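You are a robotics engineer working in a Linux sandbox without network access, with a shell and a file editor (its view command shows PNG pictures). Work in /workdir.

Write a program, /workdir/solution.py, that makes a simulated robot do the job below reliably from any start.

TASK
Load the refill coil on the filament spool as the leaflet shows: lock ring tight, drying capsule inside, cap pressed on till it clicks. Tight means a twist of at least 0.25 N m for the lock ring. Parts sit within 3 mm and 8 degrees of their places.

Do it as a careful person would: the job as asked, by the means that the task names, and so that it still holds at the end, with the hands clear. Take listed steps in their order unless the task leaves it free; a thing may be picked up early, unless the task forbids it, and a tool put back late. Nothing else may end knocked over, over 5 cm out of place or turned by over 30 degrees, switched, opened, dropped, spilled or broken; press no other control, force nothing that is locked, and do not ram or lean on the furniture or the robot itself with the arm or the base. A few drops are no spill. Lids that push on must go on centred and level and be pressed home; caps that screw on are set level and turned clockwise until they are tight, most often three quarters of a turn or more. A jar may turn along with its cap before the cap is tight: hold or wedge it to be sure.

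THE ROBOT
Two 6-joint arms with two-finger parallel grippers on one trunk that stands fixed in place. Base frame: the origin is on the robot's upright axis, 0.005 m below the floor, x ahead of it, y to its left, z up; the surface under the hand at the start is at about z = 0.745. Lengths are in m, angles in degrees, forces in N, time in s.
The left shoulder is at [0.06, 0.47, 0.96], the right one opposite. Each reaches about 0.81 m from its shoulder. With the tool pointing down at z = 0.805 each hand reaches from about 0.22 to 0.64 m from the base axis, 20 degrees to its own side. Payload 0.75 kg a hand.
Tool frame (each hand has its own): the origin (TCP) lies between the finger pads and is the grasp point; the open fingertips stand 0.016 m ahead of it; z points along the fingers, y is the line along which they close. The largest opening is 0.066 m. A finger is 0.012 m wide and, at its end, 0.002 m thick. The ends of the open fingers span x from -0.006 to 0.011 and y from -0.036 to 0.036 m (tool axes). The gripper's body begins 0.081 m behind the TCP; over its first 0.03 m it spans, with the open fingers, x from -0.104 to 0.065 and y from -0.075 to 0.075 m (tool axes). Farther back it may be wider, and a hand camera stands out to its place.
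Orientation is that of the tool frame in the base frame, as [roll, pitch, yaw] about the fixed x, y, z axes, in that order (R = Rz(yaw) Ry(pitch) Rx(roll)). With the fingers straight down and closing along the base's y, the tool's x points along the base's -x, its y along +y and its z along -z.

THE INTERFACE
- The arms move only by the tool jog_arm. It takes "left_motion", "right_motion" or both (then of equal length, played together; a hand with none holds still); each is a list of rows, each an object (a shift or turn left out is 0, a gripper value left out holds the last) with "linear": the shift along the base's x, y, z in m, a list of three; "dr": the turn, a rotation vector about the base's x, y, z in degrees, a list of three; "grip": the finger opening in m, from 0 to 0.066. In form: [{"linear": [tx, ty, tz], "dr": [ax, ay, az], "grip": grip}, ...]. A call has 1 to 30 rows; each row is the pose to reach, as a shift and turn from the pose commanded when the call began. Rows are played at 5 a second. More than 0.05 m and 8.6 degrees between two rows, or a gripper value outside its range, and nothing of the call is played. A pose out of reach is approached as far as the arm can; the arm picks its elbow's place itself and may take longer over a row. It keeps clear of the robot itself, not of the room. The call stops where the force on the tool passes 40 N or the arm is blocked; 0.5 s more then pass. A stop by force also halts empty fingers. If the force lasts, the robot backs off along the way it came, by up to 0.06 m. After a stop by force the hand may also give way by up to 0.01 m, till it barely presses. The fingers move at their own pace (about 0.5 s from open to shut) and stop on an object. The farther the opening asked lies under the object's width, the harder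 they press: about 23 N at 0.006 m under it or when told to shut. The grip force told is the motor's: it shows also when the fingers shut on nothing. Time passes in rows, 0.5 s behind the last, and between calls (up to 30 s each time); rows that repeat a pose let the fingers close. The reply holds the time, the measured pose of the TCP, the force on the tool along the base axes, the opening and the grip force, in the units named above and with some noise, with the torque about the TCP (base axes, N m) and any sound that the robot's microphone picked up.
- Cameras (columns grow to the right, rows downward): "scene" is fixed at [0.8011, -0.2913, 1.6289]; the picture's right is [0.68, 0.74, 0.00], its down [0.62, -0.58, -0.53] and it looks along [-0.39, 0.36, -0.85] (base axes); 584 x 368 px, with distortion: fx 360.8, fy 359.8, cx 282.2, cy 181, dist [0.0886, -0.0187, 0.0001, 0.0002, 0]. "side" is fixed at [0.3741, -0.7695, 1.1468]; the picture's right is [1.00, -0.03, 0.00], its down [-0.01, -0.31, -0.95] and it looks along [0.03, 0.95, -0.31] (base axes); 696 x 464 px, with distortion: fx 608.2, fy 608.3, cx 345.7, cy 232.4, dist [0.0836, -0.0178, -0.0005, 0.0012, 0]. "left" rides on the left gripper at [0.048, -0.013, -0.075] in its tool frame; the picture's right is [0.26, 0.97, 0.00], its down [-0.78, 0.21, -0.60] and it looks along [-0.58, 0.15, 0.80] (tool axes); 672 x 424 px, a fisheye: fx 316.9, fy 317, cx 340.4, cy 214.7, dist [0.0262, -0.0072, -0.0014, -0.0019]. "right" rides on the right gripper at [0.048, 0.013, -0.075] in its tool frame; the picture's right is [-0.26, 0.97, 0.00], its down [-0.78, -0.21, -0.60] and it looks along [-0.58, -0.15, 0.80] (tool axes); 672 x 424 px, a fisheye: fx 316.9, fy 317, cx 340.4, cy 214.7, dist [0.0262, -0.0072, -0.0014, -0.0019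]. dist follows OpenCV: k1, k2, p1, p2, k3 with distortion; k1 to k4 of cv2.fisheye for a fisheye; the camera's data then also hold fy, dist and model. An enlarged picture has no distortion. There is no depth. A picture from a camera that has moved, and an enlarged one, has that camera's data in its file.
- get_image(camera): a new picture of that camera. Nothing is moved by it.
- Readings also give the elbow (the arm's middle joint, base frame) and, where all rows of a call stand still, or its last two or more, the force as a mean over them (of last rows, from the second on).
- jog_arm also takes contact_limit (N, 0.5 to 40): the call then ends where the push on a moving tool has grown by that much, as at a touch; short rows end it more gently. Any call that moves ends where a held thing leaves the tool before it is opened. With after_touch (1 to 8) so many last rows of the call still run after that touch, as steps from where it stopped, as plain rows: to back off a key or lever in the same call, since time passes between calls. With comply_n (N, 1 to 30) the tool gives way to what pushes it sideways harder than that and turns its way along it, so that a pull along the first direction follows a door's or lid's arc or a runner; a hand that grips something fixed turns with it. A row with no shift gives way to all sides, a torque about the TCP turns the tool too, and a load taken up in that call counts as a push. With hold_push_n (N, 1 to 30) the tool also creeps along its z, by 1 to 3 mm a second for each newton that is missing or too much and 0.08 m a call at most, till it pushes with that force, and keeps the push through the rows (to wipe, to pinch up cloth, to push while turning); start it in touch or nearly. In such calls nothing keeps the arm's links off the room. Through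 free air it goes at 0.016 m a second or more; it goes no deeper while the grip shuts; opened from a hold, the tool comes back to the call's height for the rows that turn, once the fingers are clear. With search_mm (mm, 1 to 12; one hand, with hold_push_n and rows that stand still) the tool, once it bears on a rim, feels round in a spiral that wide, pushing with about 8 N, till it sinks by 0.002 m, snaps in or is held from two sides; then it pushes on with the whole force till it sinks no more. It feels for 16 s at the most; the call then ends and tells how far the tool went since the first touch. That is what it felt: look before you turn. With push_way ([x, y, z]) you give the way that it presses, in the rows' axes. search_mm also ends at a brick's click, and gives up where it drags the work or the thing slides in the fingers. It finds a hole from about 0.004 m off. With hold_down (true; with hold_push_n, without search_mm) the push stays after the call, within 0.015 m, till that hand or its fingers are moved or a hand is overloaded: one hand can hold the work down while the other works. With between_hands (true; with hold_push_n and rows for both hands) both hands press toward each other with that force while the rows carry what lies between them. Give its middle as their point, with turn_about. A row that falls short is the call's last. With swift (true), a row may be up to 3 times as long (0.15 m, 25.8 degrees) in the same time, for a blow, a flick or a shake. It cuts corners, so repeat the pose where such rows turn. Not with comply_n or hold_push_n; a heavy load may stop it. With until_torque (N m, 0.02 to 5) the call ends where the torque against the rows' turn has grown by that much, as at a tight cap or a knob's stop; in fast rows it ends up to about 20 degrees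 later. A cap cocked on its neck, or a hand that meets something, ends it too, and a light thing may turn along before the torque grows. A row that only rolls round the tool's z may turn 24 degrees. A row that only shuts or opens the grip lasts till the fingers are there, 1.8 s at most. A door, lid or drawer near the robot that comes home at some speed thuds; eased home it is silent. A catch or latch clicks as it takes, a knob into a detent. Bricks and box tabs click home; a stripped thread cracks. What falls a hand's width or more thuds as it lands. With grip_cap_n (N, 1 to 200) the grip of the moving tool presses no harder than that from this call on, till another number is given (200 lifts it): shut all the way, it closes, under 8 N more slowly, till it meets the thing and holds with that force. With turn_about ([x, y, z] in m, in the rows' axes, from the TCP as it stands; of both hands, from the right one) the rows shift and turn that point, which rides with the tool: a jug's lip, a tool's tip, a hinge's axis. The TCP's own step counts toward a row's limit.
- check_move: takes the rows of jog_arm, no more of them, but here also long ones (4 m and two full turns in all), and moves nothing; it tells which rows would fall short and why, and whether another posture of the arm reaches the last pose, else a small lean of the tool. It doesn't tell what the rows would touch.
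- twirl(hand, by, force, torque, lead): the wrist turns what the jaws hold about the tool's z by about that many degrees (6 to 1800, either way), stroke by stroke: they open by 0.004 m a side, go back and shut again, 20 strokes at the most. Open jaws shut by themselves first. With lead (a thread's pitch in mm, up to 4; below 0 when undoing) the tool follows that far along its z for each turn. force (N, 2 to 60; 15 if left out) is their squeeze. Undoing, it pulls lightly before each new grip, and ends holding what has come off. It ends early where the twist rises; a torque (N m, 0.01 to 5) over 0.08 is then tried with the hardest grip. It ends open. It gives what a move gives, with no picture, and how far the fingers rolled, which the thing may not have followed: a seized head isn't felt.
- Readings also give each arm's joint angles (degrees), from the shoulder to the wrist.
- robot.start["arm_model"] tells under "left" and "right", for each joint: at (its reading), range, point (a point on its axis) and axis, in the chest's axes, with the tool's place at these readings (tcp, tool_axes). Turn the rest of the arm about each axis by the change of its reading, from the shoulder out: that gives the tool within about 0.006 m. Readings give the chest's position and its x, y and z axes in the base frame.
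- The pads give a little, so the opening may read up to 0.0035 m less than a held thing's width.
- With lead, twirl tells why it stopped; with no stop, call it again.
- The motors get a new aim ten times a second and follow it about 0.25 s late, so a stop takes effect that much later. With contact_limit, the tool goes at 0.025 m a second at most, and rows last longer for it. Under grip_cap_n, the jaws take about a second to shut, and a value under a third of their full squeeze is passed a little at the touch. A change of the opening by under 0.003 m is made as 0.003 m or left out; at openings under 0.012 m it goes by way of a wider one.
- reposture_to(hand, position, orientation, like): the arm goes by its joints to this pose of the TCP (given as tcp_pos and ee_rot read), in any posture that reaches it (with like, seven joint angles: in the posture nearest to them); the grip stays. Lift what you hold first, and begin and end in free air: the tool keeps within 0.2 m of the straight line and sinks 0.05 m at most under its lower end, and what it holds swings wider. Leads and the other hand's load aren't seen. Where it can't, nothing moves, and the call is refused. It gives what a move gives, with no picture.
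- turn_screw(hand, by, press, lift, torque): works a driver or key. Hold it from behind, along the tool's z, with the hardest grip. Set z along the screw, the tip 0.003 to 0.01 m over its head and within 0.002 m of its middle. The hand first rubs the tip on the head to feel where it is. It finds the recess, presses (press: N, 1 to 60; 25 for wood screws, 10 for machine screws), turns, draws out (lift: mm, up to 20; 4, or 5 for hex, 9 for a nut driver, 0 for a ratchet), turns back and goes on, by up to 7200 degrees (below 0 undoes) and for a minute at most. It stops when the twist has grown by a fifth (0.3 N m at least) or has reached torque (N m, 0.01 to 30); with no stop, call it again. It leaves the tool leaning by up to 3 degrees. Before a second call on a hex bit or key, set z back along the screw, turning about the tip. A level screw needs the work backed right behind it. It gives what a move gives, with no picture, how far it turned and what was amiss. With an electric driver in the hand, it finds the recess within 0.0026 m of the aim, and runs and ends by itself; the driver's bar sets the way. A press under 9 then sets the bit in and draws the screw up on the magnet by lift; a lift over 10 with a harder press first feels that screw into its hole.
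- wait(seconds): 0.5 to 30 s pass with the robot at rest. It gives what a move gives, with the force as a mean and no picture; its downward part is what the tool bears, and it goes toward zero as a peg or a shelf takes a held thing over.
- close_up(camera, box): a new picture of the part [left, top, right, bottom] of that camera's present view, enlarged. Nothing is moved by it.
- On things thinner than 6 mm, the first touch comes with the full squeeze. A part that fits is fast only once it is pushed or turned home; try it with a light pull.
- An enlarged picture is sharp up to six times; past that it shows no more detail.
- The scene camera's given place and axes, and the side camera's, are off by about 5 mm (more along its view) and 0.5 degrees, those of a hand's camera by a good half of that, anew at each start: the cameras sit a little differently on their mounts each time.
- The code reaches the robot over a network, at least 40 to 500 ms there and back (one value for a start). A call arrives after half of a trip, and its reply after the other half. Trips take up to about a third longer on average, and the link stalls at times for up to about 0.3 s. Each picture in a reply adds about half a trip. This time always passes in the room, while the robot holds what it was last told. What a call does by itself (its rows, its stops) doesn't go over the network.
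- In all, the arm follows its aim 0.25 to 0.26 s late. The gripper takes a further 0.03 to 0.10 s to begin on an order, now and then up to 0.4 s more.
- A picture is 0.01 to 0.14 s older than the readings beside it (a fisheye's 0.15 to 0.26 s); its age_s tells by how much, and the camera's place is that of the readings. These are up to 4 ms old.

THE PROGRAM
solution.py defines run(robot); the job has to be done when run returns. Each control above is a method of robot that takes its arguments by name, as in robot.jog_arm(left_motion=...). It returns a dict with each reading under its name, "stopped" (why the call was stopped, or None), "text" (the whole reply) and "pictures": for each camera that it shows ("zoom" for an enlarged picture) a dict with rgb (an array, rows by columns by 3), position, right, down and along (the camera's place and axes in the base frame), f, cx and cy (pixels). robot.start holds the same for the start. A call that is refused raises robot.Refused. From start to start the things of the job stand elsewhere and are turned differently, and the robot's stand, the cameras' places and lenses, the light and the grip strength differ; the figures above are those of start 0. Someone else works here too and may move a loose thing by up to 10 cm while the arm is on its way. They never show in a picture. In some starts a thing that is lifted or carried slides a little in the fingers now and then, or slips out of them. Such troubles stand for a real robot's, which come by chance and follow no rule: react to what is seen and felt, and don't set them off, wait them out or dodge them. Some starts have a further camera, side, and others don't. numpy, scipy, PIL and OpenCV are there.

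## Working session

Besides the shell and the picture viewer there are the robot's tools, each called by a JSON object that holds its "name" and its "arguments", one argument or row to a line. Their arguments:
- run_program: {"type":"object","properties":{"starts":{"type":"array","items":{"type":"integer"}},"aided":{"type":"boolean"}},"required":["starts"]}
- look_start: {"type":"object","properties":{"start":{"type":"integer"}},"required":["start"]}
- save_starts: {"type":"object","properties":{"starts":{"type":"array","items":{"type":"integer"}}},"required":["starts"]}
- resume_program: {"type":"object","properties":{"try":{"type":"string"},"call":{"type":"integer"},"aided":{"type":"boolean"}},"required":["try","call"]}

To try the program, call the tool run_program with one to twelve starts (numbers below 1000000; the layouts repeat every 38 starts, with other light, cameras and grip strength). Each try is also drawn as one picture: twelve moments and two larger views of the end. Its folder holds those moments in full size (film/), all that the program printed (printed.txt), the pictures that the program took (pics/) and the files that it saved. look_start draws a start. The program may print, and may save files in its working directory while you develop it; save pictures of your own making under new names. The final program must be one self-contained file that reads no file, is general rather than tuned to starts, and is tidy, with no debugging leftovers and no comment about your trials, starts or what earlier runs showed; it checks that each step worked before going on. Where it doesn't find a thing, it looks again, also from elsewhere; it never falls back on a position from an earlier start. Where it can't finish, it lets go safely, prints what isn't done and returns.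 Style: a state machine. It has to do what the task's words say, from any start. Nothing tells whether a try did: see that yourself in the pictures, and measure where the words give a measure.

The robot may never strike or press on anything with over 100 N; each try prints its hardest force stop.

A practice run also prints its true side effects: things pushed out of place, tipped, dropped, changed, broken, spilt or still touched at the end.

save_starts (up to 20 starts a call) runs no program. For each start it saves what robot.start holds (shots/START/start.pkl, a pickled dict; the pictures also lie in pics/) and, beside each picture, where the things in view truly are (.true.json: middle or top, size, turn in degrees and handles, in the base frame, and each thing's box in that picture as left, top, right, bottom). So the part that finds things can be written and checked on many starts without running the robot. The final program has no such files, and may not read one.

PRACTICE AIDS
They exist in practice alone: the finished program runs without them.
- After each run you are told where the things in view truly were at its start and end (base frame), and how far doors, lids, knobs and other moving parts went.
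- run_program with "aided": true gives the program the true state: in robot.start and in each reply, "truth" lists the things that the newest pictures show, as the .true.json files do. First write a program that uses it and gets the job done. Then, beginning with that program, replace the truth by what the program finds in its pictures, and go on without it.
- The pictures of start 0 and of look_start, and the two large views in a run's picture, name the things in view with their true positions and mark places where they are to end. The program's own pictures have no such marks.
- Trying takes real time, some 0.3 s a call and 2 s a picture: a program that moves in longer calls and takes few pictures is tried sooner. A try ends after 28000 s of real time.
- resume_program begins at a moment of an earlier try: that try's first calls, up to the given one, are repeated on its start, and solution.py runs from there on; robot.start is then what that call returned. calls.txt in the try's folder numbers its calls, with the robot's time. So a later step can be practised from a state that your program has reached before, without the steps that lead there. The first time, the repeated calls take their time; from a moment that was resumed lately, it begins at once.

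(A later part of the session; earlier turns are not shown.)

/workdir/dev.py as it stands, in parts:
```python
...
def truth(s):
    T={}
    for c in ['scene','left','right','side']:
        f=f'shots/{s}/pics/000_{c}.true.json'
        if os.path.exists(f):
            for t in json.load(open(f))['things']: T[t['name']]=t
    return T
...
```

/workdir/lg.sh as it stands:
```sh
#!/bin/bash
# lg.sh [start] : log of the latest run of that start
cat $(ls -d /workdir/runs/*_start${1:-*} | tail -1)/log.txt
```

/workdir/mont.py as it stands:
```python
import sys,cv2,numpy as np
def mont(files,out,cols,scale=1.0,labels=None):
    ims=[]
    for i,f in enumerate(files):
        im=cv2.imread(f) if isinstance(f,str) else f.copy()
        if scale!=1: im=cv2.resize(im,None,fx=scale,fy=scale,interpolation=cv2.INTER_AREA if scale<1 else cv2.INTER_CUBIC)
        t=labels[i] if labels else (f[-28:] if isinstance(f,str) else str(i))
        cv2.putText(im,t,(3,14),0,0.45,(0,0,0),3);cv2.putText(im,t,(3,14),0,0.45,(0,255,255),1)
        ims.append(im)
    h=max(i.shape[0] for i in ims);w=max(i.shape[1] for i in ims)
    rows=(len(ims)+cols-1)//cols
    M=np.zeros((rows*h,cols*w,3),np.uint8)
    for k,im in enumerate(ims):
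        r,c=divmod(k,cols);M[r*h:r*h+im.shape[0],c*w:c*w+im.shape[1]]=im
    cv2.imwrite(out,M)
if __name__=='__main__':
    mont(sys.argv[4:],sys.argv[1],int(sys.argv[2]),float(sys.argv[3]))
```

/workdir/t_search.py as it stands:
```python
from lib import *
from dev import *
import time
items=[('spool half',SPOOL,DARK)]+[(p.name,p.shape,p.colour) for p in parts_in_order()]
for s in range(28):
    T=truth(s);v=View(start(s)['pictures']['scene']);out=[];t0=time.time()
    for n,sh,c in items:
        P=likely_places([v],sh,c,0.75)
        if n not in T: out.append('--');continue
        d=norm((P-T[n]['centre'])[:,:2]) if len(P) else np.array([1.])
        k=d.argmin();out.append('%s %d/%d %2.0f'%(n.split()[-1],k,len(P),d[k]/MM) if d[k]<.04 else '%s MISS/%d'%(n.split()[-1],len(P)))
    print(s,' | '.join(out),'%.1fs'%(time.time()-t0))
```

```bash
cd /workdir && for s in 20 21; do echo "=== $s"; cat runs/022_start$s/printed.txt; ./lg.sh $s | grep -E "search|==|SETBACK" | cut -c1-200 | head -90; done
```

```text
=== 20
plan: neither hand can get at the refill coil
plan: neither hand can get at the refill coil
plan: neither hand can get at the refill coil
plan: neither hand can get at the refill coil
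plan: neither hand can get at the spool flange
carry: test drop: [0.411, 0.118, 0.76] 90
grip: the drying capsule is not where it was
approach: the drying capsule is not where it was
carry: test drop: [0.399, 0.16, 0.769] 90
plan: neither hand can get at the stem cap
plan: neither hand can get at the stem cap
The spool is loaded.
 62   f028 search refill coil sup 0.90 n 387 err 1.55/0.18 p [546.9  197.7  748.53] lean [ 0.36 -0.11] T [0.549, 0.203, 0.771] 0 45.0
 62   f029 search refill coil sup 0.90 n 502 err 0.40/0.11 p [550.78 192.14 750.53] lean [-0.02  0.08] T [0.549, 0.203, 0.771] 0 45.0
 62   f030 search refill coil sup 0.94 n 458 err 1.04/0.10 p [552.67 195.45 750.51] lean [-0.18  0.09] T [0.549, 0.203, 0.771] 0 45.0
 65   f031 search spool flange sup 0.55 n 308 err 2.19/0.32 p [503.48 -70.91 779.5 ] lean [4.95 0.37] T [0.35, -0.241, 0.762] 0 -105.0
 65   f032 search spool flange sup 0.29 n 205 err 1.88/0.22 p [497.08 -11.5  772.43] lean [-1.24  7.12] T [0.35, -0.241, 0.762] 0 -105.0
 65   f033 search spool flange sup 0.33 n 242 err 1.27/0.21 p [491.75 -69.45 772.86] lean [ 2.86 -7.3 ] T [0.35, -0.241, 0.762] 0 -105.0
 68   f034 search drying capsule sup 0.91 n 89 err 5.28/1.74 p [408.41  72.41 750.85] lean [ 0.55 -0.96] T [0.409, 0.08, 0.784] 0 -55.0
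 68   f035 search drying capsule sup 0.90 n 87 err 3.27/1.79 p [410.82  66.3  746.97] lean [ 0.3  -0.32] T [0.409, 0.08, 0.784] 0 -55.0
 68   f036 search drying capsule sup 0.00 n 0 err 10.00/10.00 p [410.    65.   751.01] lean [0. 0.] T [0.409, 0.08, 0.784] 0 -55.0
 70   f037 search stem cap sup 0.94 n 115 err 3.98/0.70 p [380.52 168.58 746.63] lean [ 0.42 -0.15] T [0.382, 0.171, 0.764] 0 65.0
 70   f038 search stem cap sup 0.98 n 166 err 0.82/0.31 p [384.62 160.39 748.69] lean [-0.21  0.33] T [0.382, 0.171, 0.764] 0 65.0
 73   f039 search lock ring sup 0.99 n 168 err 2.92/0.58 p [371.48 -77.37 750.87] lean [0.41 0.06] T [0.372, -0.07, 0.757] 0 -124.0
 73   f040 search lock ring sup 0.97 n 94 err 3.79/0.57 p [371.6  -78.09 750.31] lean [-0.7   0.38] T [0.372, -0.07, 0.757] 0 -124.0
 73   f041 search lock ring sup 0.97 n 188 err 1.34/0.31 p [371.12 -75.37 750.67] lean [0.07 0.15] T [0.372, -0.07, 0.757] 0 -124.0
 73 #### SETBACK neither hand can get at the refill coil
 81   f043 search refill coil sup 0.19 n 80 err 4.39/0.66 p [517.26  97.57 750.52] lean [3.43 1.63] T [0.549, 0.203, 0.771] 0 45.0
 81   f044 search refill coil sup 0.22 n 121 err 2.48/0.25 p [519.09 113.64 748.34] lean [ -0.56 -16.92] T [0.549, 0.203, 0.771] 0 45.0
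 84   f045 search refill coil sup 0.15 n 55 err 3.95/0.53 p [ 747.54 -140.94  746.41] lean [ 8.66 14.84] T [0.549, 0.203, 0.771] 0 45.0
 84   f046 search refill coil sup 0.19 n 117 err 2.37/0.19 p [ 750.01 -103.77  746.16] lean [13.41 -3.81] T [0.549, 0.203, 0.771] 0 45.0
 84   f047 search refill coil sup 0.40 n 168 err 1.30/0.22 p [ 745.18 -109.11  750.08] lean [-0.19  5.17] T [0.549, 0.203, 0.771] 0 45.0
 86   f048 search refill coil sup 0.14 n 59 err 4.72/0.72 p [484.65 279.27 757.49] lean [13.2   5.23] T [0.549, 0.203, 0.771] 0 45.0
 86   f049 search refill coil sup 0.13 n 70 err 2.00/0.32 p [493.78 260.76 757.22] lean [ 8.86 -0.2 ] T [0.549, 0.203, 0.771] 0 45.0
 88   f050 search refill coil sup 0.89 n 378 err 1.61/0.19 p [546.84 197.45 748.75] lean [ 0.36 -0.07] T [0.549, 0.203, 0.771] 0 45.0
 88   f051 search refill coil sup 0.89 n 497 err 0.41/0.11 p [550.73 192.39 750.81] lean [-0.05  0.07] T [0.549, 0.203, 0.771] 0 45.0
 91   f052 search spool flange sup 0.55 n 316 err 2.10/0.31 p [503.71 -76.52 785.25] lean [4.83 1.55] T [0.35, -0.241, 0.762] 0 -105.0
 91   f053 search spool flange sup 0.23 n 170 err 2.04/0.23 p [511.53  -7.06 767.92] lean [-9.92  0.14] T [0.35, -0.241, 0.762] 0 -105.0
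 91   f054 search spool flange sup 0.40 n 295 err 0.97/0.14 p [492.7  -70.55 763.86] lean [2.14 1.05] T [0.35, -0.241, 0.762] 0 -105.0
 94   f055 search drying capsule sup 0.91 n 89 err 5.27/1.74 p [408.41  72.46 750.78] lean [ 0.55 -0.93] T [0.409, 0.08, 0.784] 0 -55.0
 94   f056 search drying capsule sup 0.90 n 87 err 3.28/1.80 p [410.83  66.45 746.99] lean [ 0.33 -0.4 ] T [0.409, 0.08, 0.784] 0 -55.0
 94   f057 search drying capsule sup 0.95 n 18 err 6.87/9.85 p [411.8   76.3  751.13] lean [ 0.06 -2.26] T [0.409, 0.08, 0.784] 0 -55.0
 97   f058 search stem cap sup 0.93 n 113 err 4.02/0.71 p [380.59 168.21 746.98] lean [ 0.36 -0.15] T [0.382, 0.171, 0.764] 0 65.0
 97   f059 search stem cap sup 0.98 n 166 err 0.83/0.31 p [384.64 160.25 748.56] lean [-0.22  0.35] T [0.382, 0.171, 0.764] 0 65.0
 97   f060 search stem cap sup 0.92 n 47 err 5.63/1.70 p [386.81 166.97 750.35] lean [-0.64 -0.79] T [0.382, 0.171, 0.764] 0 65.0
100   f061 search lock ring sup 0.99 n 168 err 2.91/0.58 p [371.48 -77.35 750.85] lean [0.39 0.06] T [0.372, -0.07, 0.757] 0 -124.0
100   f062 search lock ring sup 0.95 n 92 err 3.80/0.66 p [370.95 -76.81 751.12] lean [0.34 0.71] T [0.372, -0.07, 0.757] 0 -124.0
100   f063 search lock ring sup 0.97 n 188 err 1.34/0.31 p [371.27 -75.22 750.91] lean [-0.01  0.14] T [0.372, -0.07, 0.757] 0 -124.0
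100 #### SETBACK neither hand can get at the refill coil
108   f065 search refill coil sup 0.27 n 110 err 4.42/0.22 p [518.26 110.35 785.18] lean [ 9.89 35.52] T [0.549, 0.203, 0.771] 0 45.0
108   f066 search refill coil sup 0.13 n 80 err 1.86/0.64 p [525.3  82.3 783.6] lean [-3.72 31.68] T [0.549, 0.203, 0.771] 0 45.0
111   f067 search refill coil sup 0.18 n 68 err 3.99/0.99 p [ 746.24 -112.6   753.45] lean [ 7.66 -7.87] T [0.549, 0.203, 0.771] 0 45.0
111   f068 search refill coil sup 0.12 n 45 err 4.04/0.26 p [736.11 -98.29 741.74] lean [ 13.4  -15.01] T [0.549, 0.203, 0.771] 0 45.0
111   f069 search refill coil sup 0.34 n 151 err 1.63/0.28 p [ 739.98 -106.59  745.9 ] lean [6.12 5.73] T [0.549, 0.203, 0.771] 0 45.0
113   f070 search refill coil sup 0.15 n 64 err 4.69/0.62 p [488.02 270.28 753.74] lean [6.78 9.93] T [0.549, 0.203, 0.771] 0 45.0
113   f071 search refill coil sup 0.13 n 68 err 1.68/0.62 p [523.52 260.1  761.18] lean [-11.18   4.76] T [0.549, 0.203, 0.771] 0 45.0
115   f072 search refill coil sup 0.90 n 380 err 1.61/0.19 p [546.84 197.46 748.75] lean [ 0.37 -0.07] T [0.549, 0.203, 0.771] 0 45.0
115   f073 search refill coil sup 0.89 n 494 err 0.41/0.11 p [550.78 192.4  750.83] lean [-0.05  0.07] T [0.549, 0.203, 0.771] 0 45.0
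118   f074 search spool flange sup 0.56 n 322 err 2.07/0.31 p [503.48 -79.39 788.4 ] lean [4.71 1.99] T [0.35, -0.241, 0.762] 0 -105.0
118   f075 search spool flange sup 0.30 n 206 err 1.64/0.21 p [492.25  -6.52 774.77] lean [1.11 6.47] T [0.35, -0.241, 0.762] 0 -105.0
118   f076 search spool flange sup 0.35 n 243 err 1.04/0.22 p [489.48 -73.56 775.49] lean [ 3.51 -6.52] T [0.35, -0.241, 0.762] 0 -105.0
121   f077 search drying capsule sup 0.91 n 89 err 5.28/1.74 p [408.39  72.5  750.78] lean [ 0.56 -0.96] T [0.409, 0.08, 0.784] 0 -55.0
121   f078 search drying capsule sup 0.91 n 86 err 3.40/1.83 p [410.86  66.22 746.79] lean [ 0.31 -0.5 ] T [0.409, 0.08, 0.784] 0 -55.0
121   f079 search drying capsule sup 1.00 n 19 err 7.00/9.84 p [411.79  75.97 751.12] lean [ 0.03 -2.22] T [0.409, 0.08, 0.784] 0 -55.0
124   f080 search stem cap sup 0.93 n 113 err 4.01/0.70 p [380.59 168.25 746.94] lean [ 0.34 -0.16] T [0.382, 0.171, 0.764] 0 65.0
124   f081 search stem cap sup 0.98 n 166 err 0.82/0.31 p [384.58 160.27 748.6 ] lean [-0.22  0.34] T [0.382, 0.171, 0.764] 0 65.0
124   f082 search stem cap sup 0.96 n 51 err 5.37/1.51 p [386.84 167.83 749.84] lean [-0.62 -0.53] T [0.382, 0.171, 0.764] 0 65.0
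127   f083 search lock ring sup 0.99 n 168 err 2.92/0.58 p [371.49 -77.38 750.88] lean [0.41 0.06] T [0.372, -0.07, 0.757] 0 -124.0
127   f084 search lock ring sup 0.97 n 100 err 3.45/0.53 p [370.97 -77.28 750.6 ] lean [0.34 0.26] T [0.372, -0.07, 0.757] 0 -124.0
127   f085 search lock ring sup 0.98 n 189 err 1.33/0.31 p [371.24 -75.39 750.97] lean [0.   0.15] T [0.372, -0.07, 0.757] 0 -124.0
127 #### SETBACK neither hand can get at the refill coil
135   f087 search refill coil sup 0.33 n 140 err 5.39/0.24 p [515.46  83.22 794.67] lean [ 7.4  38.87] T [0.549, 0.203, 0.771] 0 45.0
135   f088 search refill coil sup 0.11 n 62 err 2.02/0.98 p [536.36  84.02 803.01] lean [ 0.56 42.46] T [0.549, 0.203, 0.771] 0 45.0
138   f089 search refill coil sup 0.26 n 99 err 3.45/0.80 p [ 736.33 -112.29  750.64] lean [17.6 -5.2] T [0.549, 0.203, 0.771] 0 45.0
138   f090 search refill coil sup 0.20 n 121 err 2.05/0.22 p [ 753.27 -105.77  750.46] lean [6.3  1.37] T [0.549, 0.203, 0.771] 0 45.0
138   f091 search refill coil sup 0.33 n 118 err 2.57/0.33 p [ 762.69 -115.06  750.42] lean [-9.28 15.51] T [0.549, 0.203, 0.771] 0 45.0
140   f092 search refill coil sup 0.14 n 58 err 5.03/0.68 p [489.98 271.84 753.44] lean [4.72 8.45] T [0.549, 0.203, 0.771] 0 45.0
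140   f093 search refill coil sup 0.12 n 67 err 1.67/0.64 p [523.26 261.57 761.69] lean [-11.81   3.71] T [0.549, 0.203, 0.771] 0 45.0
142   f094 search refill coil sup 0.90 n 380 err 1.60/0.19 p [546.84 197.5  748.72] lean [ 0.37 -0.08] T [0.549, 0.203, 0.771] 0 45.0
142   f095 search refill coil sup 0.88 n 492 err 0.41/0.11 p [550.75 192.41 750.73] lean [-0.07  0.06] T [0.549, 0.203, 0.771] 0 45.0
145   f096 search spool flange sup 0.56 n 323 err 2.07/0.31 p [503.51 -79.11 788.15] lean [4.76 1.95] T [0.35, -0.241, 0.762] 0 -105.0
145   f097 search spool flange sup 0.26 n 130 err 5.56/0.27 p [500.76 -55.33 807.83] lean [  2.06 -22.51] T [0.35, -0.241, 0.762] 0 -105.0
145   f098 search spool flange sup 0.34 n 246 err 1.02/0.16 p [485.9  -81.33 775.99] lean [ 4.93 -2.36] T [0.35, -0.241, 0.762] 0 -105.0
148   f099 search drying capsule sup 0.91 n 89 err 5.28/1.75 p [408.39  72.48 750.77] lean [ 0.57 -0.95] T [0.409, 0.08, 0.784] 0 -55.0
148   f100 search drying capsule sup 0.90 n 89 err 3.31/1.76 p [410.9   66.15 746.76] lean [ 0.29 -0.35] T [0.409, 0.08, 0.784] 0 -55.0
148   f101 search drying capsule sup 1.00 n 19 err 7.04/9.85 p [411.78  75.26 751.11] lean [-0.1  -1.96] T [0.409, 0.08, 0.784] 0 -55.0
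151   f102 search stem cap sup 0.93 n 113 err 4.00/0.70 p [380.6  168.21 746.98] lean [ 0.33 -0.17] T [0.382, 0.171, 0.764] 0 65.0
151   f103 search stem cap sup 0.97 n 165 err 0.83/0.31 p [384.6  160.36 748.56] lean [-0.23  0.31] T [0.382, 0.171, 0.764] 0 65.0
151   f104 search stem cap sup 0.98 n 50 err 5.44/1.57 p [386.83 167.55 749.97] lean [-0.63 -0.61] T [0.382, 0.171, 0.764] 0 65.0
154   f105 search lock ring sup 0.99 n 168 err 2.91/0.58 p [371.48 -77.34 750.84] lean [0.4  0.06] T [0.372, -0.07, 0.757] 0 -124.0
154   f106 search lock ring sup 0.96 n 99 err 3.43/0.53 p [370.94 -77.49 750.48] lean [0.42 0.29] T [0.372, -0.07, 0.757] 0 -124.0
154   f107 search lock ring sup 0.97 n 187 err 1.35/0.31 p [371.29 -75.25 750.85] lean [0.01 0.12] T [0.372, -0.07, 0.757] 0 -124.0
154 #### SETBACK neither hand can get at the refill coil
162   f109 search refill coil sup 0.28 n 116 err 4.38/0.22 p [518.29 110.42 785.13] lean [ 9.92 35.51] T [0.549, 0.203, 0.771] 0 45.0
162   f110 search refill coil sup 0.14 n 84 err 1.97/0.50 p [558.33 105.4  779.74] lean [ 0.15 14.38] T [0.549, 0.203, 0.771] 0 45.0
165   f111 search refill coil sup 0.19 n 68 err 4.35/0.70 p [770.16 -86.94 758.32] lean [-13.33  23.32] T [0.549, 0.203, 0.771] 0 45.0
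165   f112 search refill coil sup 0.26 n 160 err 3.24/0.17 p [738.52 -95.34 743.5 ] lean [ 11.61 -13.8 ] T [0.549, 0.203, 0.771] 0 45.0
165   f113 search refill coil sup 0.40 n 171 err 1.24/0.23 p [ 743.86 -110.44  751.  ] lean [-0.71  5.86] T [0.549, 0.203, 0.771] 0 45.0
167   f114 search refill coil sup 0.14 n 60 err 5.71/0.46 p [500.76 252.11 751.21] lean [-18.96  14.93] T [0.549, 0.203, 0.771] 0 45.0
167   f115 search refill coil sup 0.21 n 106 err 1.81/0.29 p [474.76 259.04 753.38] lean [21.6  -7.86] T [0.549, 0.203, 0.771] 0 45.0
169   f116 search refill coil sup 0.89 n 380 err 1.60/0.19 p [546.84 197.48 748.73] lean [ 0.37 -0.08] T [0.549, 0.203, 0.771] 0 45.0
169   f117 search refill coil sup 0.89 n 494 err 0.40/0.11 p [550.81 192.36 750.7 ] lean [-0.06  0.07] T [0.549, 0.203, 0.771] 0 45.0
=== 21
plan: neither hand can get at the refill coil
approach: the refill coil is not where it was
approach: the refill coil is not where it was
carry: test drop: [0.371, 0.02, 0.75] 90
plan: neither hand can get at the drying capsule
plan: neither hand can get at the drying capsule
plan: neither hand can get at the drying capsule
plan: neither hand can get at the drying capsule
plan: neither hand can get at the drying capsule
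plan: neither hand can get at the drying capsule
plan: neither hand can get at the drying capsule
plan: neither hand can get at the drying capsule
Not done: drying capsule, stem cap, lock ring
 61   f029 search refill coil sup 0.14 n 55 err 3.27/1.68 p [437.47 310.65 743.68] lean [-10.   20.7] T [0.436, 0.321, 0.762] 0 -99.0
 64   f030 search refill coil sup 0.20 n 86 err 5.15/0.60 p [706.79 -73.16 736.6 ] lean [9.4  7.09] T [0.436, 0.321, 0.762] 0 -99.0
 64   f031 search refill coil sup 0.29 n 175 err 2.99/0.16 p [699.42 -75.86 733.55] lean [16.2  -9.65] T [0.436, 0.321, 0.762] 0 -99.0
 64   f032 search refill coil sup 0.16 n 28 err 3.33/1.13 p [717.86 -85.4  747.97] lean [16.15 18.32] T [0.436, 0.321, 0.762] 0 -99.0
 67   f033 search spool flange sup 0.72 n 462 err 1.90/0.15 p [ 477.63 -153.2   741.72] lean [ 0.1  -0.22] T [0.482, -0.151, 0.753] 0 -87.0
 67   f034 search spool flange sup 0.69 n 235 err 2.78/0.21 p [ 475.35 -152.59  743.68] lean [-0.29  0.4 ] T [0.482, -0.151, 0.753] 0 -87.0
 67   f035 search spool flange sup 0.70 n 522 err 0.55/0.10 p [ 479.14 -152.49  740.01] lean [ 0.06 -0.69] T [0.482, -0.151, 0.753] 0 -87.0
 70   f036 search drying capsule sup 0.77 n 78 err 4.97/2.58 p [323.38  74.28 742.42] lean [ 0.02 -0.13] T [0.325, 0.077, 0.775] 0 96.0
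 70   f037 search drying capsule sup 0.84 n 81 err 2.82/2.04 p [323.97  74.86 741.48] lean [-0.11  0.45] T [0.325, 0.077, 0.775] 0 96.0
 70   f038 search drying capsule sup 0.87 n 98 err 3.31/1.25 p [323.07  78.57 740.92] lean [-0.03 -1.12] T [0.325, 0.077, 0.775] 0 96.0
 73   f039 search stem cap sup 0.09 n 12 err 5.83/5.21 p [315.68 155.2  746.66] lean [ 1.01 -1.71] T [0.312, 0.19, 0.755] 0 68.0
 73   f040 search stem cap sup 0.92 n 135 err 0.85/0.36 p [312.87 186.   739.13] lean [-0.05  0.5 ] T [0.312, 0.19, 0.755] 0 68.0
 73   f041 search stem cap sup 0.90 n 89 err 3.07/0.62 p [310.26 193.32 741.7 ] lean [-0.22 -0.63] T [0.312, 0.19, 0.755] 0 68.0
 76   f042 search lock ring sup 0.98 n 158 err 3.23/0.55 p [332.07 -14.02 741.94] lean [ 0.01 -0.28] T [0.334, -0.012, 0.748] 0 -23.0
 76   f043 search lock ring sup 0.97 n 137 err 1.60/0.36 p [331.28 -12.1  742.84] lean [-0.06  0.32] T [0.334, -0.012, 0.748] 0 -23.0
 76   f044 search lock ring sup 0.98 n 185 err 1.53/0.30 p [332.43 -13.28 741.29] lean [-0.01 -0.61] T [0.334, -0.012, 0.748] 0 -23.0
 78   f045 search refill coil sup 0.16 n 68 err 5.56/0.57 p [ 798.9  -118.41  740.37] lean [5.58 2.43] T [0.436, 0.321, 0.762] 0 -99.0
 79   f046 search refill coil sup 0.21 n 84 err 6.05/0.35 p [ 842.95 -210.95  748.05] lean [ 15.65 -18.26] T [0.436, 0.321, 0.762] 0 -99.0
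 80   f047 search refill coil sup 0.19 n 82 err 4.86/0.52 p [713.03 -74.48 738.29] lean [5.74 1.7 ] T [0.436, 0.321, 0.762] 0 -99.0
 81   f048 search refill coil sup 0.13 n 58 err 4.17/1.49 p [618.98 -96.18 743.85] lean [-7.59 28.73] T [0.436, 0.321, 0.762] 0 -99.0
 83   f049 search refill coil sup 0.26 n 95 err 3.13/0.18 p [697.94 -73.77 733.06] lean [ 18.5  -13.37] T [0.436, 0.321, 0.762] 0 -99.0
 84   f050 search refill coil sup 0.08 n 39 err 1.63/0.65 p [549.46 284.55 744.15] lean [-9.32  1.01] T [0.436, 0.321, 0.762] 0 -99.0
 85   f051 search refill coil sup 0.08 n 27 err 4.56/0.30 p [ 610.88 -114.38  741.05] lean [ 11.87 -17.86] T [0.436, 0.321, 0.762] 0 -99.0
 87   f052 search refill coil sup 0.84 n 501 err 3.07/0.09 p [594.05 -49.83 743.14] lean [41.57 -2.66] T [0.436, 0.321, 0.762] 0 -99.0
 87 #### SETBACK neither hand can get at the refill coil
 94   f054 search refill coil sup 0.17 n 67 err 2.89/1.68 p [437.13 311.39 745.1 ] lean [-10.8   20.76] T [0.436, 0.321, 0.762] 0 -99.0
 97   f055 search refill coil sup 0.15 n 62 err 4.19/0.51 p [705.31 -32.56 732.46] lean [15.39 -9.18] T [0.436, 0.321, 0.762] 0 -99.0
 97   f056 search refill coil sup 0.19 n 119 err 1.49/0.32 p [728.17 -93.59 742.56] lean [-7.28 16.74] T [0.436, 0.321, 0.762] 0 -99.0
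 97   f057 search refill coil sup 0.22 n 120 err 5.46/0.16 p [ 717.23 -107.83  741.35] lean [ 1.74 30.15] T [0.436, 0.321, 0.762] 0 -99.0
100   f058 search refill coil sup 0.36 n 161 err 5.49/0.19 p [461.49  68.48 828.37] lean [  2.04 -39.34] T [0.436, 0.321, 0.762] 0 -99.0
100   f059 search refill coil sup 0.39 n 146 err 4.37/0.33 p [469.43  53.85 824.17] lean [  1.05 -21.63] T [0.436, 0.321, 0.762] 0 -99.0
100   f060 search refill coil sup 0.01 n 1 err 7.79/5.26 p [471.12  36.45 823.46] lean [  0.86 -17.34] T [0.436, 0.321, 0.762] 0 -99.0
103   f061 search spool flange sup 0.73 n 471 err 1.87/0.15 p [ 476.69 -149.91  744.53] lean [ 0.11 -0.48] T [0.482, -0.151, 0.753] 0 -87.0
103   f062 search spool flange sup 0.67 n 227 err 2.78/0.21 p [ 475.27 -152.27  743.82] lean [-0.29  0.39] T [0.482, -0.151, 0.753] 0 -87.0
103   f063 search spool flange sup 0.71 n 531 err 0.53/0.10 p [ 479.2  -152.59  740.1 ] lean [ 0.07 -0.68] T [0.482, -0.151, 0.753] 0 -87.0
106   f064 search drying capsule sup 0.78 n 79 err 4.97/2.56 p [323.35  74.29 742.45] lean [ 0.05 -0.12] T [0.325, 0.077, 0.775] 0 96.0
106   f065 search drying capsule sup 0.85 n 81 err 2.84/1.98 p [323.79  73.99 741.18] lean [0.08 0.82] T [0.325, 0.077, 0.775] 0 96.0
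106   f066 search drying capsule sup 0.80 n 91 err 3.46/1.46 p [323.21  77.76 741.47] lean [-0.07 -1.31] T [0.325, 0.077, 0.775] 0 96.0
108   f067 search stem cap sup 0.08 n 11 err 5.89/5.23 p [308.46 144.25 748.78] lean [-0.13 -1.73] T [0.312, 0.19, 0.755] 0 68.0
108   f068 search stem cap sup 0.87 n 89 err 3.02/0.60 p [310.38 192.83 741.92] lean [-0.2  -0.71] T [0.312, 0.19, 0.755] 0 68.0
111   f069 search lock ring sup 0.98 n 158 err 3.24/0.55 p [332.08 -14.06 741.9 ] lean [ 0.02 -0.28] T [0.334, -0.012, 0.748] 0 -23.0
111   f070 search lock ring sup 0.96 n 136 err 1.62/0.37 p [331.29 -12.19 742.79] lean [-0.11  0.35] T [0.334, -0.012, 0.748] 0 -23.0
111   f071 search lock ring sup 0.96 n 180 err 1.59/0.31 p [332.55 -13.42 741.37] lean [-0.03 -0.59] T [0.334, -0.012, 0.748] 0 -23.0
113   f072 search refill coil sup 0.23 n 93 err 5.68/0.32 p [ 842.63 -218.33  749.99] lean [ 17.33 -12.64] T [0.436, 0.321, 0.762] 0 -99.0
114   f073 search refill coil sup 0.17 n 74 err 5.13/0.54 p [ 799.93 -118.58  740.59] lean [4.58 2.74] T [0.436, 0.321, 0.762] 0 -99.0
115   f074 search refill coil sup 0.21 n 89 err 5.45/0.60 p [700.74 -68.2  737.18] lean [14.78  3.86] T [0.436, 0.321, 0.762] 0 -99.0
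116   f075 search refill coil sup 0.16 n 69 err 4.74/0.91 p [ 642.95 -121.06  751.19] lean [ 3.44 20.14] T [0.436, 0.321, 0.762] 0 -99.0
117   f076 search refill coil sup 0.32 n 143 err 5.87/0.18 p [453.99  59.13 819.88] lean [  2.03 -39.35] T [0.436, 0.321, 0.762] 0 -99.0
119   f077 search refill coil sup 0.21 n 134 err 1.42/0.28 p [724.4  -87.05 741.4 ] lean [-4.18 11.11] T [0.436, 0.321, 0.762] 0 -99.0
120   f078 search refill coil sup 0.20 n 100 err 1.87/0.31 p [508.12 291.65 738.12] lean [25.7  -6.34] T [0.436, 0.321, 0.762] 0 -99.0
121   f079 search refill coil sup 0.13 n 79 err 2.98/0.30 p [ 637.   -120.8   745.74] lean [ -9.1  -11.84] T [0.436, 0.321, 0.762] 0 -99.0
122   f080 search refill coil sup 0.52 n 172 err 4.06/0.31 p [464.27  36.53 817.09] lean [  0.79 -21.68] T [0.436, 0.321, 0.762] 0 -99.0
122 == refill coil left cost 0.058 tilt 30.464 [-43.24  48.73  50.18   0.93  70.19  -7.92] from [464.27  36.53 817.09] [ 0.01 -0.38  0.93]
124   f081 search refill coil sup 0.30 n 90 err 1.06/0.95 p [460.24  51.98 764.48] lean [22.63 14.31] T [0.436, 0.321, 0.762] 0 -99.0
124 #### SETBACK the refill coil is not where it was
132   f083 search refill coil sup 0.15 n 59 err 3.23/1.68 p [437.7  319.47 742.37] lean [-10.38  16.85] T [0.436, 0.321, 0.762] 0 -99.0
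135   f084 search refill coil sup 0.13 n 59 err 3.90/1.23 p [739.37 -70.22 742.69] lean [-2.61 22.41] T [0.436, 0.321, 0.762] 0 -99.0
135   f085 search refill coil sup 0.13 n 80 err 3.29/0.20 p [719.85 -85.55 741.49] lean [ 5.83 -6.64] T [0.436, 0.321, 0.762] 0 -99.0
135   f086 search refill coil sup 0.20 n 106 err 2.09/0.19 p [713.13 -86.61 749.39] lean [19.96 13.39] T [0.436, 0.321, 0.762] 0 -99.0
138   f087 search refill coil sup 0.20 n 88 err 3.94/0.71 p [460.21  52.58 802.72] lean [3.25 1.15] T [0.436, 0.321, 0.762] 0 -99.0
138   f088 search refill coil sup 0.52 n 175 err 3.71/0.30 p [467.23  37.22 816.79] lean [  0.97 -21.5 ] T [0.436, 0.321, 0.762] 0 -99.0
138   f089 search refill coil sup 0.21 n 49 err 3.16/0.85 p [439.76  31.5  800.82] lean [-10.97 -30.33] T [0.436, 0.321, 0.762] 0 -99.0
140   f090 search spool flange sup 0.71 n 331 err 2.14/0.22 p [ 477.35 -152.18  742.49] lean [ 0.08 -0.22] T [0.482, -0.151, 0.753] 0 -87.0
140   f091 search spool flange sup 0.72 n 532 err 0.55/0.10 p [ 479.31 -152.45  740.03] lean [ 0.06 -0.7 ] T [0.482, -0.151, 0.753] 0 -87.0
143   f092 search drying capsule sup 0.78 n 79 err 4.97/2.53 p [323.35  74.33 742.36] lean [ 0.07 -0.24] T [0.325, 0.077, 0.775] 0 96.0
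143   f093 search drying capsule sup 0.82 n 79 err 2.84/2.05 p [324.06  73.63 741.12] lean [0.05 0.97] T [0.325, 0.077, 0.775] 0 96.0
143   f094 search drying capsule sup 0.87 n 99 err 3.31/1.25 p [323.32  78.24 741.1 ] lean [-0.1  -0.97] T [0.325, 0.077, 0.775] 0 96.0
145   f095 search stem cap sup 0.07 n 9 err 5.82/4.94 p [323.92 163.01 745.46] lean [ 1.46 -0.22] T [0.312, 0.19, 0.755] 0 68.0
145   f096 search stem cap sup 0.83 n 81 err 3.11/0.68 p [310.42 192.73 742.07] lean [-0.2  -0.88] T [0.312, 0.19, 0.755] 0 68.0
148   f097 search lock ring sup 0.96 n 157 err 3.24/0.55 p [332.08 -14.04 741.92] lean [-0.   -0.29] T [0.334, -0.012, 0.748] 0 -23.0
148   f098 search lock ring sup 0.94 n 136 err 1.63/0.37 p [331.72 -11.81 743.17] lean [-0.03  0.34] T [0.334, -0.012, 0.748] 0 -23.0
148   f099 search lock ring sup 0.96 n 180 err 1.59/0.31 p [332.48 -13.3  741.35] lean [-0.02 -0.6 ] T [0.334, -0.012, 0.748] 0 -23.0
148 == refill coil left cost 0.058 tilt 30.464 [-42.95  48.98  49.8    0.84  70.2   -8.13] from [467.23  37.22 816.79] [ 0.02 -0.38  0.93]
150   f100 search refill coil sup 0.41 n 84 err 0.79/1.56 p [448.77  45.35 751.74] lean [ 9.04 -4.14] T [0.436, 0.321, 0.762] 0 -99.0
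150 #### SETBACK the refill coil is not where it was
158   f102 search refill coil sup 0.14 n 54 err 3.77/1.64 p [440.8  310.01 743.95] lean [-16.58  21.99] T [0.436, 0.321, 0.762] 0 -99.0
161   f103 search refill coil sup 0.20 n 88 err 4.61/0.58 p [707.11 -66.97 736.96] lean [8.69 3.87] T [0.436, 0.321, 0.762] 0 -99.0
161   f104 search refill coil sup 0.22 n 138 err 4.11/0.11 p [711.59 -63.33 733.5 ] lean [ 13.44 -16.82] T [0.436, 0.321, 0.762] 0 -99.0
161   f105 search refill coil sup 0.26 n 155 err 2.34/0.20 p [702.13 -97.05 735.27] lean [13.65 15.59] T [0.436, 0.321, 0.762] 0 -99.0
164   f106 search refill coil sup 0.20 n 89 err 3.77/0.79 p [460.21  53.02 803.39] lean [1.09 4.56] T [0.436, 0.321, 0.762] 0 -99.0
164   f107 search refill coil sup 0.48 n 158 err 3.83/0.31 p [464.26  36.1  816.95] lean [  0.95 -21.55] T [0.436, 0.321, 0.762] 0 -99.0
164   f108 search refill coil sup 0.22 n 51 err 4.50/0.99 p [463.88  36.07 805.96] lean [ -8.87 -48.03] T [0.436, 0.321, 0.762] 0 -99.0
166   f109 search spool flange sup 0.73 n 470 err 1.94/0.15 p [ 477.6  -153.12  741.79] lean [ 0.12 -0.24] T [0.482, -0.151, 0.753] 0 -87.0
166   f110 search spool flange sup 0.72 n 534 err 0.54/0.10 p [ 479.2  -152.46  740.08] lean [ 0.06 -0.69] T [0.482, -0.151, 0.753] 0 -87.0
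169   f111 search drying capsule sup 0.79 n 80 err 4.98/2.52 p [323.38  74.13 742.46] lean [0.02 0.05] T [0.325, 0.077, 0.775] 0 96.0
169   f112 search drying capsule sup 0.83 n 80 err 2.83/2.07 p [323.91  73.89 741.35] lean [0.04 0.69] T [0.325, 0.077, 0.775] 0 96.0
169   f113 search drying capsule sup 0.87 n 99 err 3.40/1.39 p [323.21  78.35 741.3 ] lean [-0.09 -1.36] T [0.325, 0.077, 0.775] 0 96.0
171   f114 search stem cap sup 0.08 n 11 err 5.85/4.44 p [313.96 150.74 747.67] lean [ 1.23 -1.98] T [0.312, 0.19, 0.755] 0 68.0
171   f115 search stem cap sup 0.83 n 86 err 3.01/0.61 p [310.31 193.01 741.93] lean [-0.21 -0.68] T [0.312, 0.19, 0.755] 0 68.0
174   f116 search lock ring sup 0.97 n 157 err 3.23/0.55 p [332.07 -14.04 741.92] lean [ 0.01 -0.28] T [0.334, -0.012, 0.748] 0 -23.0
```

```bash
cd /workdir && python3 t_search.py; python3 - <<'E'
from dev import *
for s in range(28):
    T=truth(s);sp=np.array(T['spool half']['centre'])
    print(s,sp[:2],' '.join('%s(%d,%d)'%(n.split()[-1],*((np.array(t['centre'])-sp)[:2]*1e3)) for n,t in sorted(T.items()) if n!='spool half'))
E
```

```text
0 half 0/24 12 | coil 0/6 38 | flange 1/24 12 | ring 0/2 13 | capsule 0/2 25 | cap 0/3 15 0.2s
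1 half 0/24  5 | coil 0/5 27 | flange 1/24 14 | ring 0/1  5 | capsule 0/3  8 | cap 0/2 16 0.2s
2 half 4/21  7 | coil 0/7 13 | flange 0/21 15 | ring 0/3  6 | capsule 0/2 30 | cap 0/4  8 0.2s
3 half 1/26  3 | coil 0/7 28 | flange 0/26  4 | ring 0/1  2 | capsule 0/3  4 | cap 0/3 16 0.2s
4 half 1/23  7 | coil 0/6 37 | flange 0/23 11 | ring 0/3  6 | capsule 0/2 18 | cap 0/28  9 0.2s
5 half 0/28  8 | coil 0/7 16 | flange 1/28 17 | ring 0/1 10 | capsule 0/2 10 | cap 0/5 16 0.2s
6 half 0/19  3 | coil 0/5 15 | flange 1/20 10 | ring 0/2  5 | capsule 0/5  7 | cap 0/1  9 0.2s
7 half 0/27  9 | coil 0/6 25 | flange 1/27  8 | ring 0/2  9 | capsule 0/2  7 | cap 0/5  8 0.2s
8 half 0/20  5 | coil 0/6 25 | flange 1/20 14 | ring 0/2 13 | capsule 0/2 17 | cap 0/4 17 0.2s
9 half 0/25  9 | coil MISS/6 | flange 1/25 25 | ring 0/1 15 | capsule 0/3 24 | cap 0/1 30 0.2s
10 half 0/21 17 | coil 0/6 26 | flange 1/20 10 | ring 0/2 11 | capsule 0/2  8 | cap 0/4  5 0.2s
11 half 1/17 11 | coil 1/7 37 | flange 0/17 13 | ring 0/1 12 | capsule 0/3 37 | cap 0/1 14 0.2s
12 half 0/23 10 | coil 0/7 24 | flange 1/23  7 | ring 0/1  3 | capsule 0/1  6 | cap 0/4  2 0.2s
13 half 1/23  4 | coil 0/6 29 | flange 0/23  2 | ring 0/2  2 | capsule 0/3  2 | cap 0/4  5 0.2s
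14 half 0/20  6 | coil 0/6 29 | flange 1/20  4 | ring 0/2  5 | capsule 0/1  2 | cap 0/4  5 0.2s
15 half 0/23 15 | coil 0/6 19 | flange 4/23  8 | ring 0/2  9 | capsule 0/4  2 | cap 0/4  4 0.2s
16 half 1/30 26 | coil 1/4 13 | flange 0/30 28 | ring 0/2 24 | capsule MISS/5 | cap 0/5 16 0.2s
17 half 1/13 15 | coil 0/5 10 | flange 0/13 13 | ring 0/1 12 | capsule 0/3 11 | cap 0/1 14 0.2s
18 half 0/29 25 | coil MISS/6 | flange 8/28 38 | ring 0/1 27 | capsule 0/5 30 | cap MISS/3 0.2s
19 half 1/20 15 | coil 0/3 11 | flange 0/20  8 | ring 0/2 14 | capsule 0/2 14 | cap 0/2  8 0.2s
20 half 0/22 10 | coil MISS/6 | flange 1/22 13 | ring 0/2  9 | capsule 0/2 14 | cap 0/10 10 0.2s
21 half 0/24  9 | coil 0/9 14 | flange 1/24 12 | ring 0/2  8 | capsule 0/2  8 | cap 0/5  7 0.2s
22 half 1/26  4 | coil 0/5 18 | flange 0/26  3 | ring 0/1  2 | capsule 0/3 11 | cap 0/2 10 0.2s
23 half 1/20  7 | coil 0/5 15 | flange 0/20  5 | ring 0/1  8 | capsule 0/3  7 | cap 0/1 11 0.2s
24 half 1/18 11 | coil 0/7 32 | flange 0/18 22 | ring 0/2 11 | capsule 0/3 14 | cap 0/2 24 0.2s
25 half 1/21 13 | coil MISS/4 | flange 0/21 23 | ring 0/1 19 | capsule 0/4 16 | cap 0/1 25 0.2s
26 half 1/22  6 | coil 0/7 35 | flange 0/22  7 | ring 0/3  9 | capsule 0/2 11 | cap 0/4  7 0.2s
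27 half 1/23 15 | coil 1/7 23 | flange 0/23 16 | ring 0/1 13 | capsule 0/2 31 | cap 0/2 13 0.2s
0 [0.48 0.07] capsule(-143,99) ring(-139,-21) coil(-37,290) flange(57,-221) cap(-158,-206) board(-44,-3)
1 [0.59 0.08] capsule(-122,53) ring(-138,-18) coil(-56,203) flange(44,-220) cap(-209,-32) board(-44,-2)
2 [ 0.5  -0.05] capsule(-90,118) ring(-147,-39) coil(10,276) flange(-8,-220) cap(-195,132) board(-44,2)
3 [0.57 0.05] capsule(-135,-66) ring(-139,0) coil(-11,251) flange(9,-213) cap(-182,139) board(-44,3)
4 [0.5  0.03] capsule(-107,52) ring(-139,-19) coil(-92,248) flange(47,-218) cap(-225,-2) board(-44,-3)
5 [0.49 0.14] capsule(-149,40) ring(-109,-75) coil(-117,215) flange(-52,-231) cap(-208,45) board(-44,-5)
6 [ 0.48 -0.01] capsule(-126,-48) ring(-125,47) coil(-36,257) flange(-40,-234) cap(-189,-99) board(-44,-2)
7 [0.47 0.03] capsule(-115,14) ring(-146,-46) coil(-39,251) flange(-10,-195) cap(-141,-176) board(-44,1)
8 [ 0.6  -0.01] capsule(-123,123) ring(-124,51) coil(30,209) flange(-12,-229) cap(-146,186) board(-44,4)
9 [0.58 0.03] capsule(-137,105) ring(-126,14) coil(-59,254) flange(37,-227) cap(-124,-209) board(-44,-1)
10 [0.5  0.06] capsule(-141,102) ring(-131,-63) coil(-33,243) flange(11,-194) leaflet(268,34) cap(-169,-142) board(-44,-2)
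11 [ 0.58 -0.05] capsule(-142,99) ring(-137,-21) coil(9,201) flange(25,-214) cap(-209,-188) board(-43,-2)
12 [0.5  0.11] capsule(-98,106) ring(-139,-13) coil(-67,266) flange(-23,-222) cap(-162,44) board(-44,-1)
13 [0.54 0.  ] capsule(-82,127) ring(-141,-32) coil(21,257) flange(-19,-194) cap(-183,-134) board(-45,4)
14 [ 0.54 -0.03] capsule(-121,72) ring(-138,-62) coil(11,275) flange(-108,-243) cap(-200,86) board(-45,-4)
15 [0.48 0.09] capsule(-131,63) ring(-127,5) coil(25,192) flange(-54,-230) leaflet(257,-109) cap(-207,49) board(-44,-1)
16 [ 0.54 -0.1 ] capsule(-110,16) ring(-132,-39) coil(-9,254) flange(-22,-206) cap(-231,-115) board(-45,1)
17 [ 0.57 -0.15] capsule(-115,64) ring(-142,-30) coil(-19,238) flange(16,-203) cap(-232,-57) board(-44,5)
18 [ 0.51 -0.13] capsule(-107,70) ring(-140,0) coil(39,197) flange(16,-222) cap(-187,-82) board(-44,3)
19 [0.5 0.1] capsule(-125,84) ring(-141,9) coil(34,230) flange(4,-195) leaflet(266,-89) cap(-178,-98) board(-44,-1)
20 [ 0.51 -0.04] capsule(-100,115) ring(-137,-35) coil(40,238) flange(-159,-206) cap(-127,206) board(-43,5)
21 [0.47 0.04] capsule(-144,34) ring(-135,-54) coil(-33,278) flange(12,-194) cap(-157,147) board(-44,-1)
22 [ 0.46 -0.12] capsule(-96,56) ring(-139,-46) coil(12,234) flange(-16,-194) cap(-134,-185) board(-45,4)
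23 [ 0.49 -0.03] capsule(-124,72) ring(-126,1) coil(-3,264) flange(12,-195) cap(-215,-98) board(-44,-2)
24 [ 0.58 -0.16] capsule(-95,46) ring(-137,-44) coil(-39,244) flange(-19,-193) cap(-182,-126) board(-44,5)
25 [0.52 0.07] capsule(-138,70) ring(-128,9) coil(-93,216) flange(-59,-209) cap(-196,-129) board(-45,-3)
26 [0.49 0.11] capsule(-138,77) ring(-140,-17) coil(-26,276) flange(-19,-189) cap(-151,-172) board(-44,-2)
27 [0.53 0.03] capsule(-103,125) ring(-138,-37) coil(-46,272) flange(-50,-201) cap(-183,-112) board(-45,2)
```

```bash
cd /workdir && ls runs/022_start21/pics | grep png | sed -n 38,62p | tr '\n' ' '; echo; ls runs/022_start20/pics | grep png | sed -n 38,62p | tr '\n' ' '; cat mont.py
```

```text
068_zoom.png 069_zoom.png 070_zoom.png 071_zoom.png 072_scene.png 073_left.png 074_right.png 075_zoom.png 076_zoom.png 077_zoom.png 078_zoom.png 079_zoom.png 080_zoom.png 081_zoom.png 082_zoom.png 084_zoom.png 085_zoom.png 086_zoom.png 087_zoom.png 088_zoom.png 089_zoom.png 091_zoom.png 092_zoom.png 093_scene.png 094_zoom.png 
068_zoom.png 069_zoom.png 070_zoom.png 071_scene.png 072_left.png 073_right.png 074_zoom.png 075_zoom.png 076_zoom.png 077_zoom.png 078_zoom.png 079_zoom.png 080_zoom.png 082_zoom.png 083_zoom.png 084_zoom.png 085_zoom.png 086_zoom.png 088_zoom.png 089_zoom.png 093_zoom.png 094_scene.png 095_left.png 096_right.png 097_zoom.png import sys,cv2,numpy as np
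def mont(files,out,cols,scale=1.0,labels=None):
    ims=[]
    for i,f in enumerate(files):
        im=cv2.imread(f) if isinstance(f,str) else f.copy()
        if scale!=1: im=cv2.resize(im,None,fx=scale,fy=scale,interpolation=cv2.INTER_AREA if scale<1 else cv2.INTER_CUBIC)
        t=labels[i] if labels else (f[-28:] if isinstance(f,str) else str(i))
        cv2.putText(im,t,(3,14),0,0.45,(0,0,0),3);cv2.putText(im,t,(3,14),0,0.45,(0,255,255),1)
        ims.append(im)
    h=max(i.shape[0] for i in ims);w=max(i.shape[1] for i in ims)
    rows=(len(ims)+cols-1)//cols
    M=np.zeros((rows*h,cols*w,3),np.uint8)
    for k,im in enumerate(ims):
        r,c=divmod(k,cols);M[r*h:r*h+im.shape[0],c*w:c*w+im.shape[1]]=im
    cv2.imwrite(out,M)
if __name__=='__main__':
    mont(sys.argv[4:],sys.argv[1],int(sys.argv[2]),float(sys.argv[3]))
```

```bash
cd /workdir && A=runs/022_start21/pics; B=runs/022_start20/pics; python3 mont.py tmp/m1.png 3 0.85 $A/072_scene.png $A/073_left.png $A/074_right.png $B/071_scene.png $B/072_left.png $B/073_right.png shots/21/pics/000_scene.png shots/20/pics/000_scene.png runs/022_start21/f052.jpg
```

```text
(no output)
```

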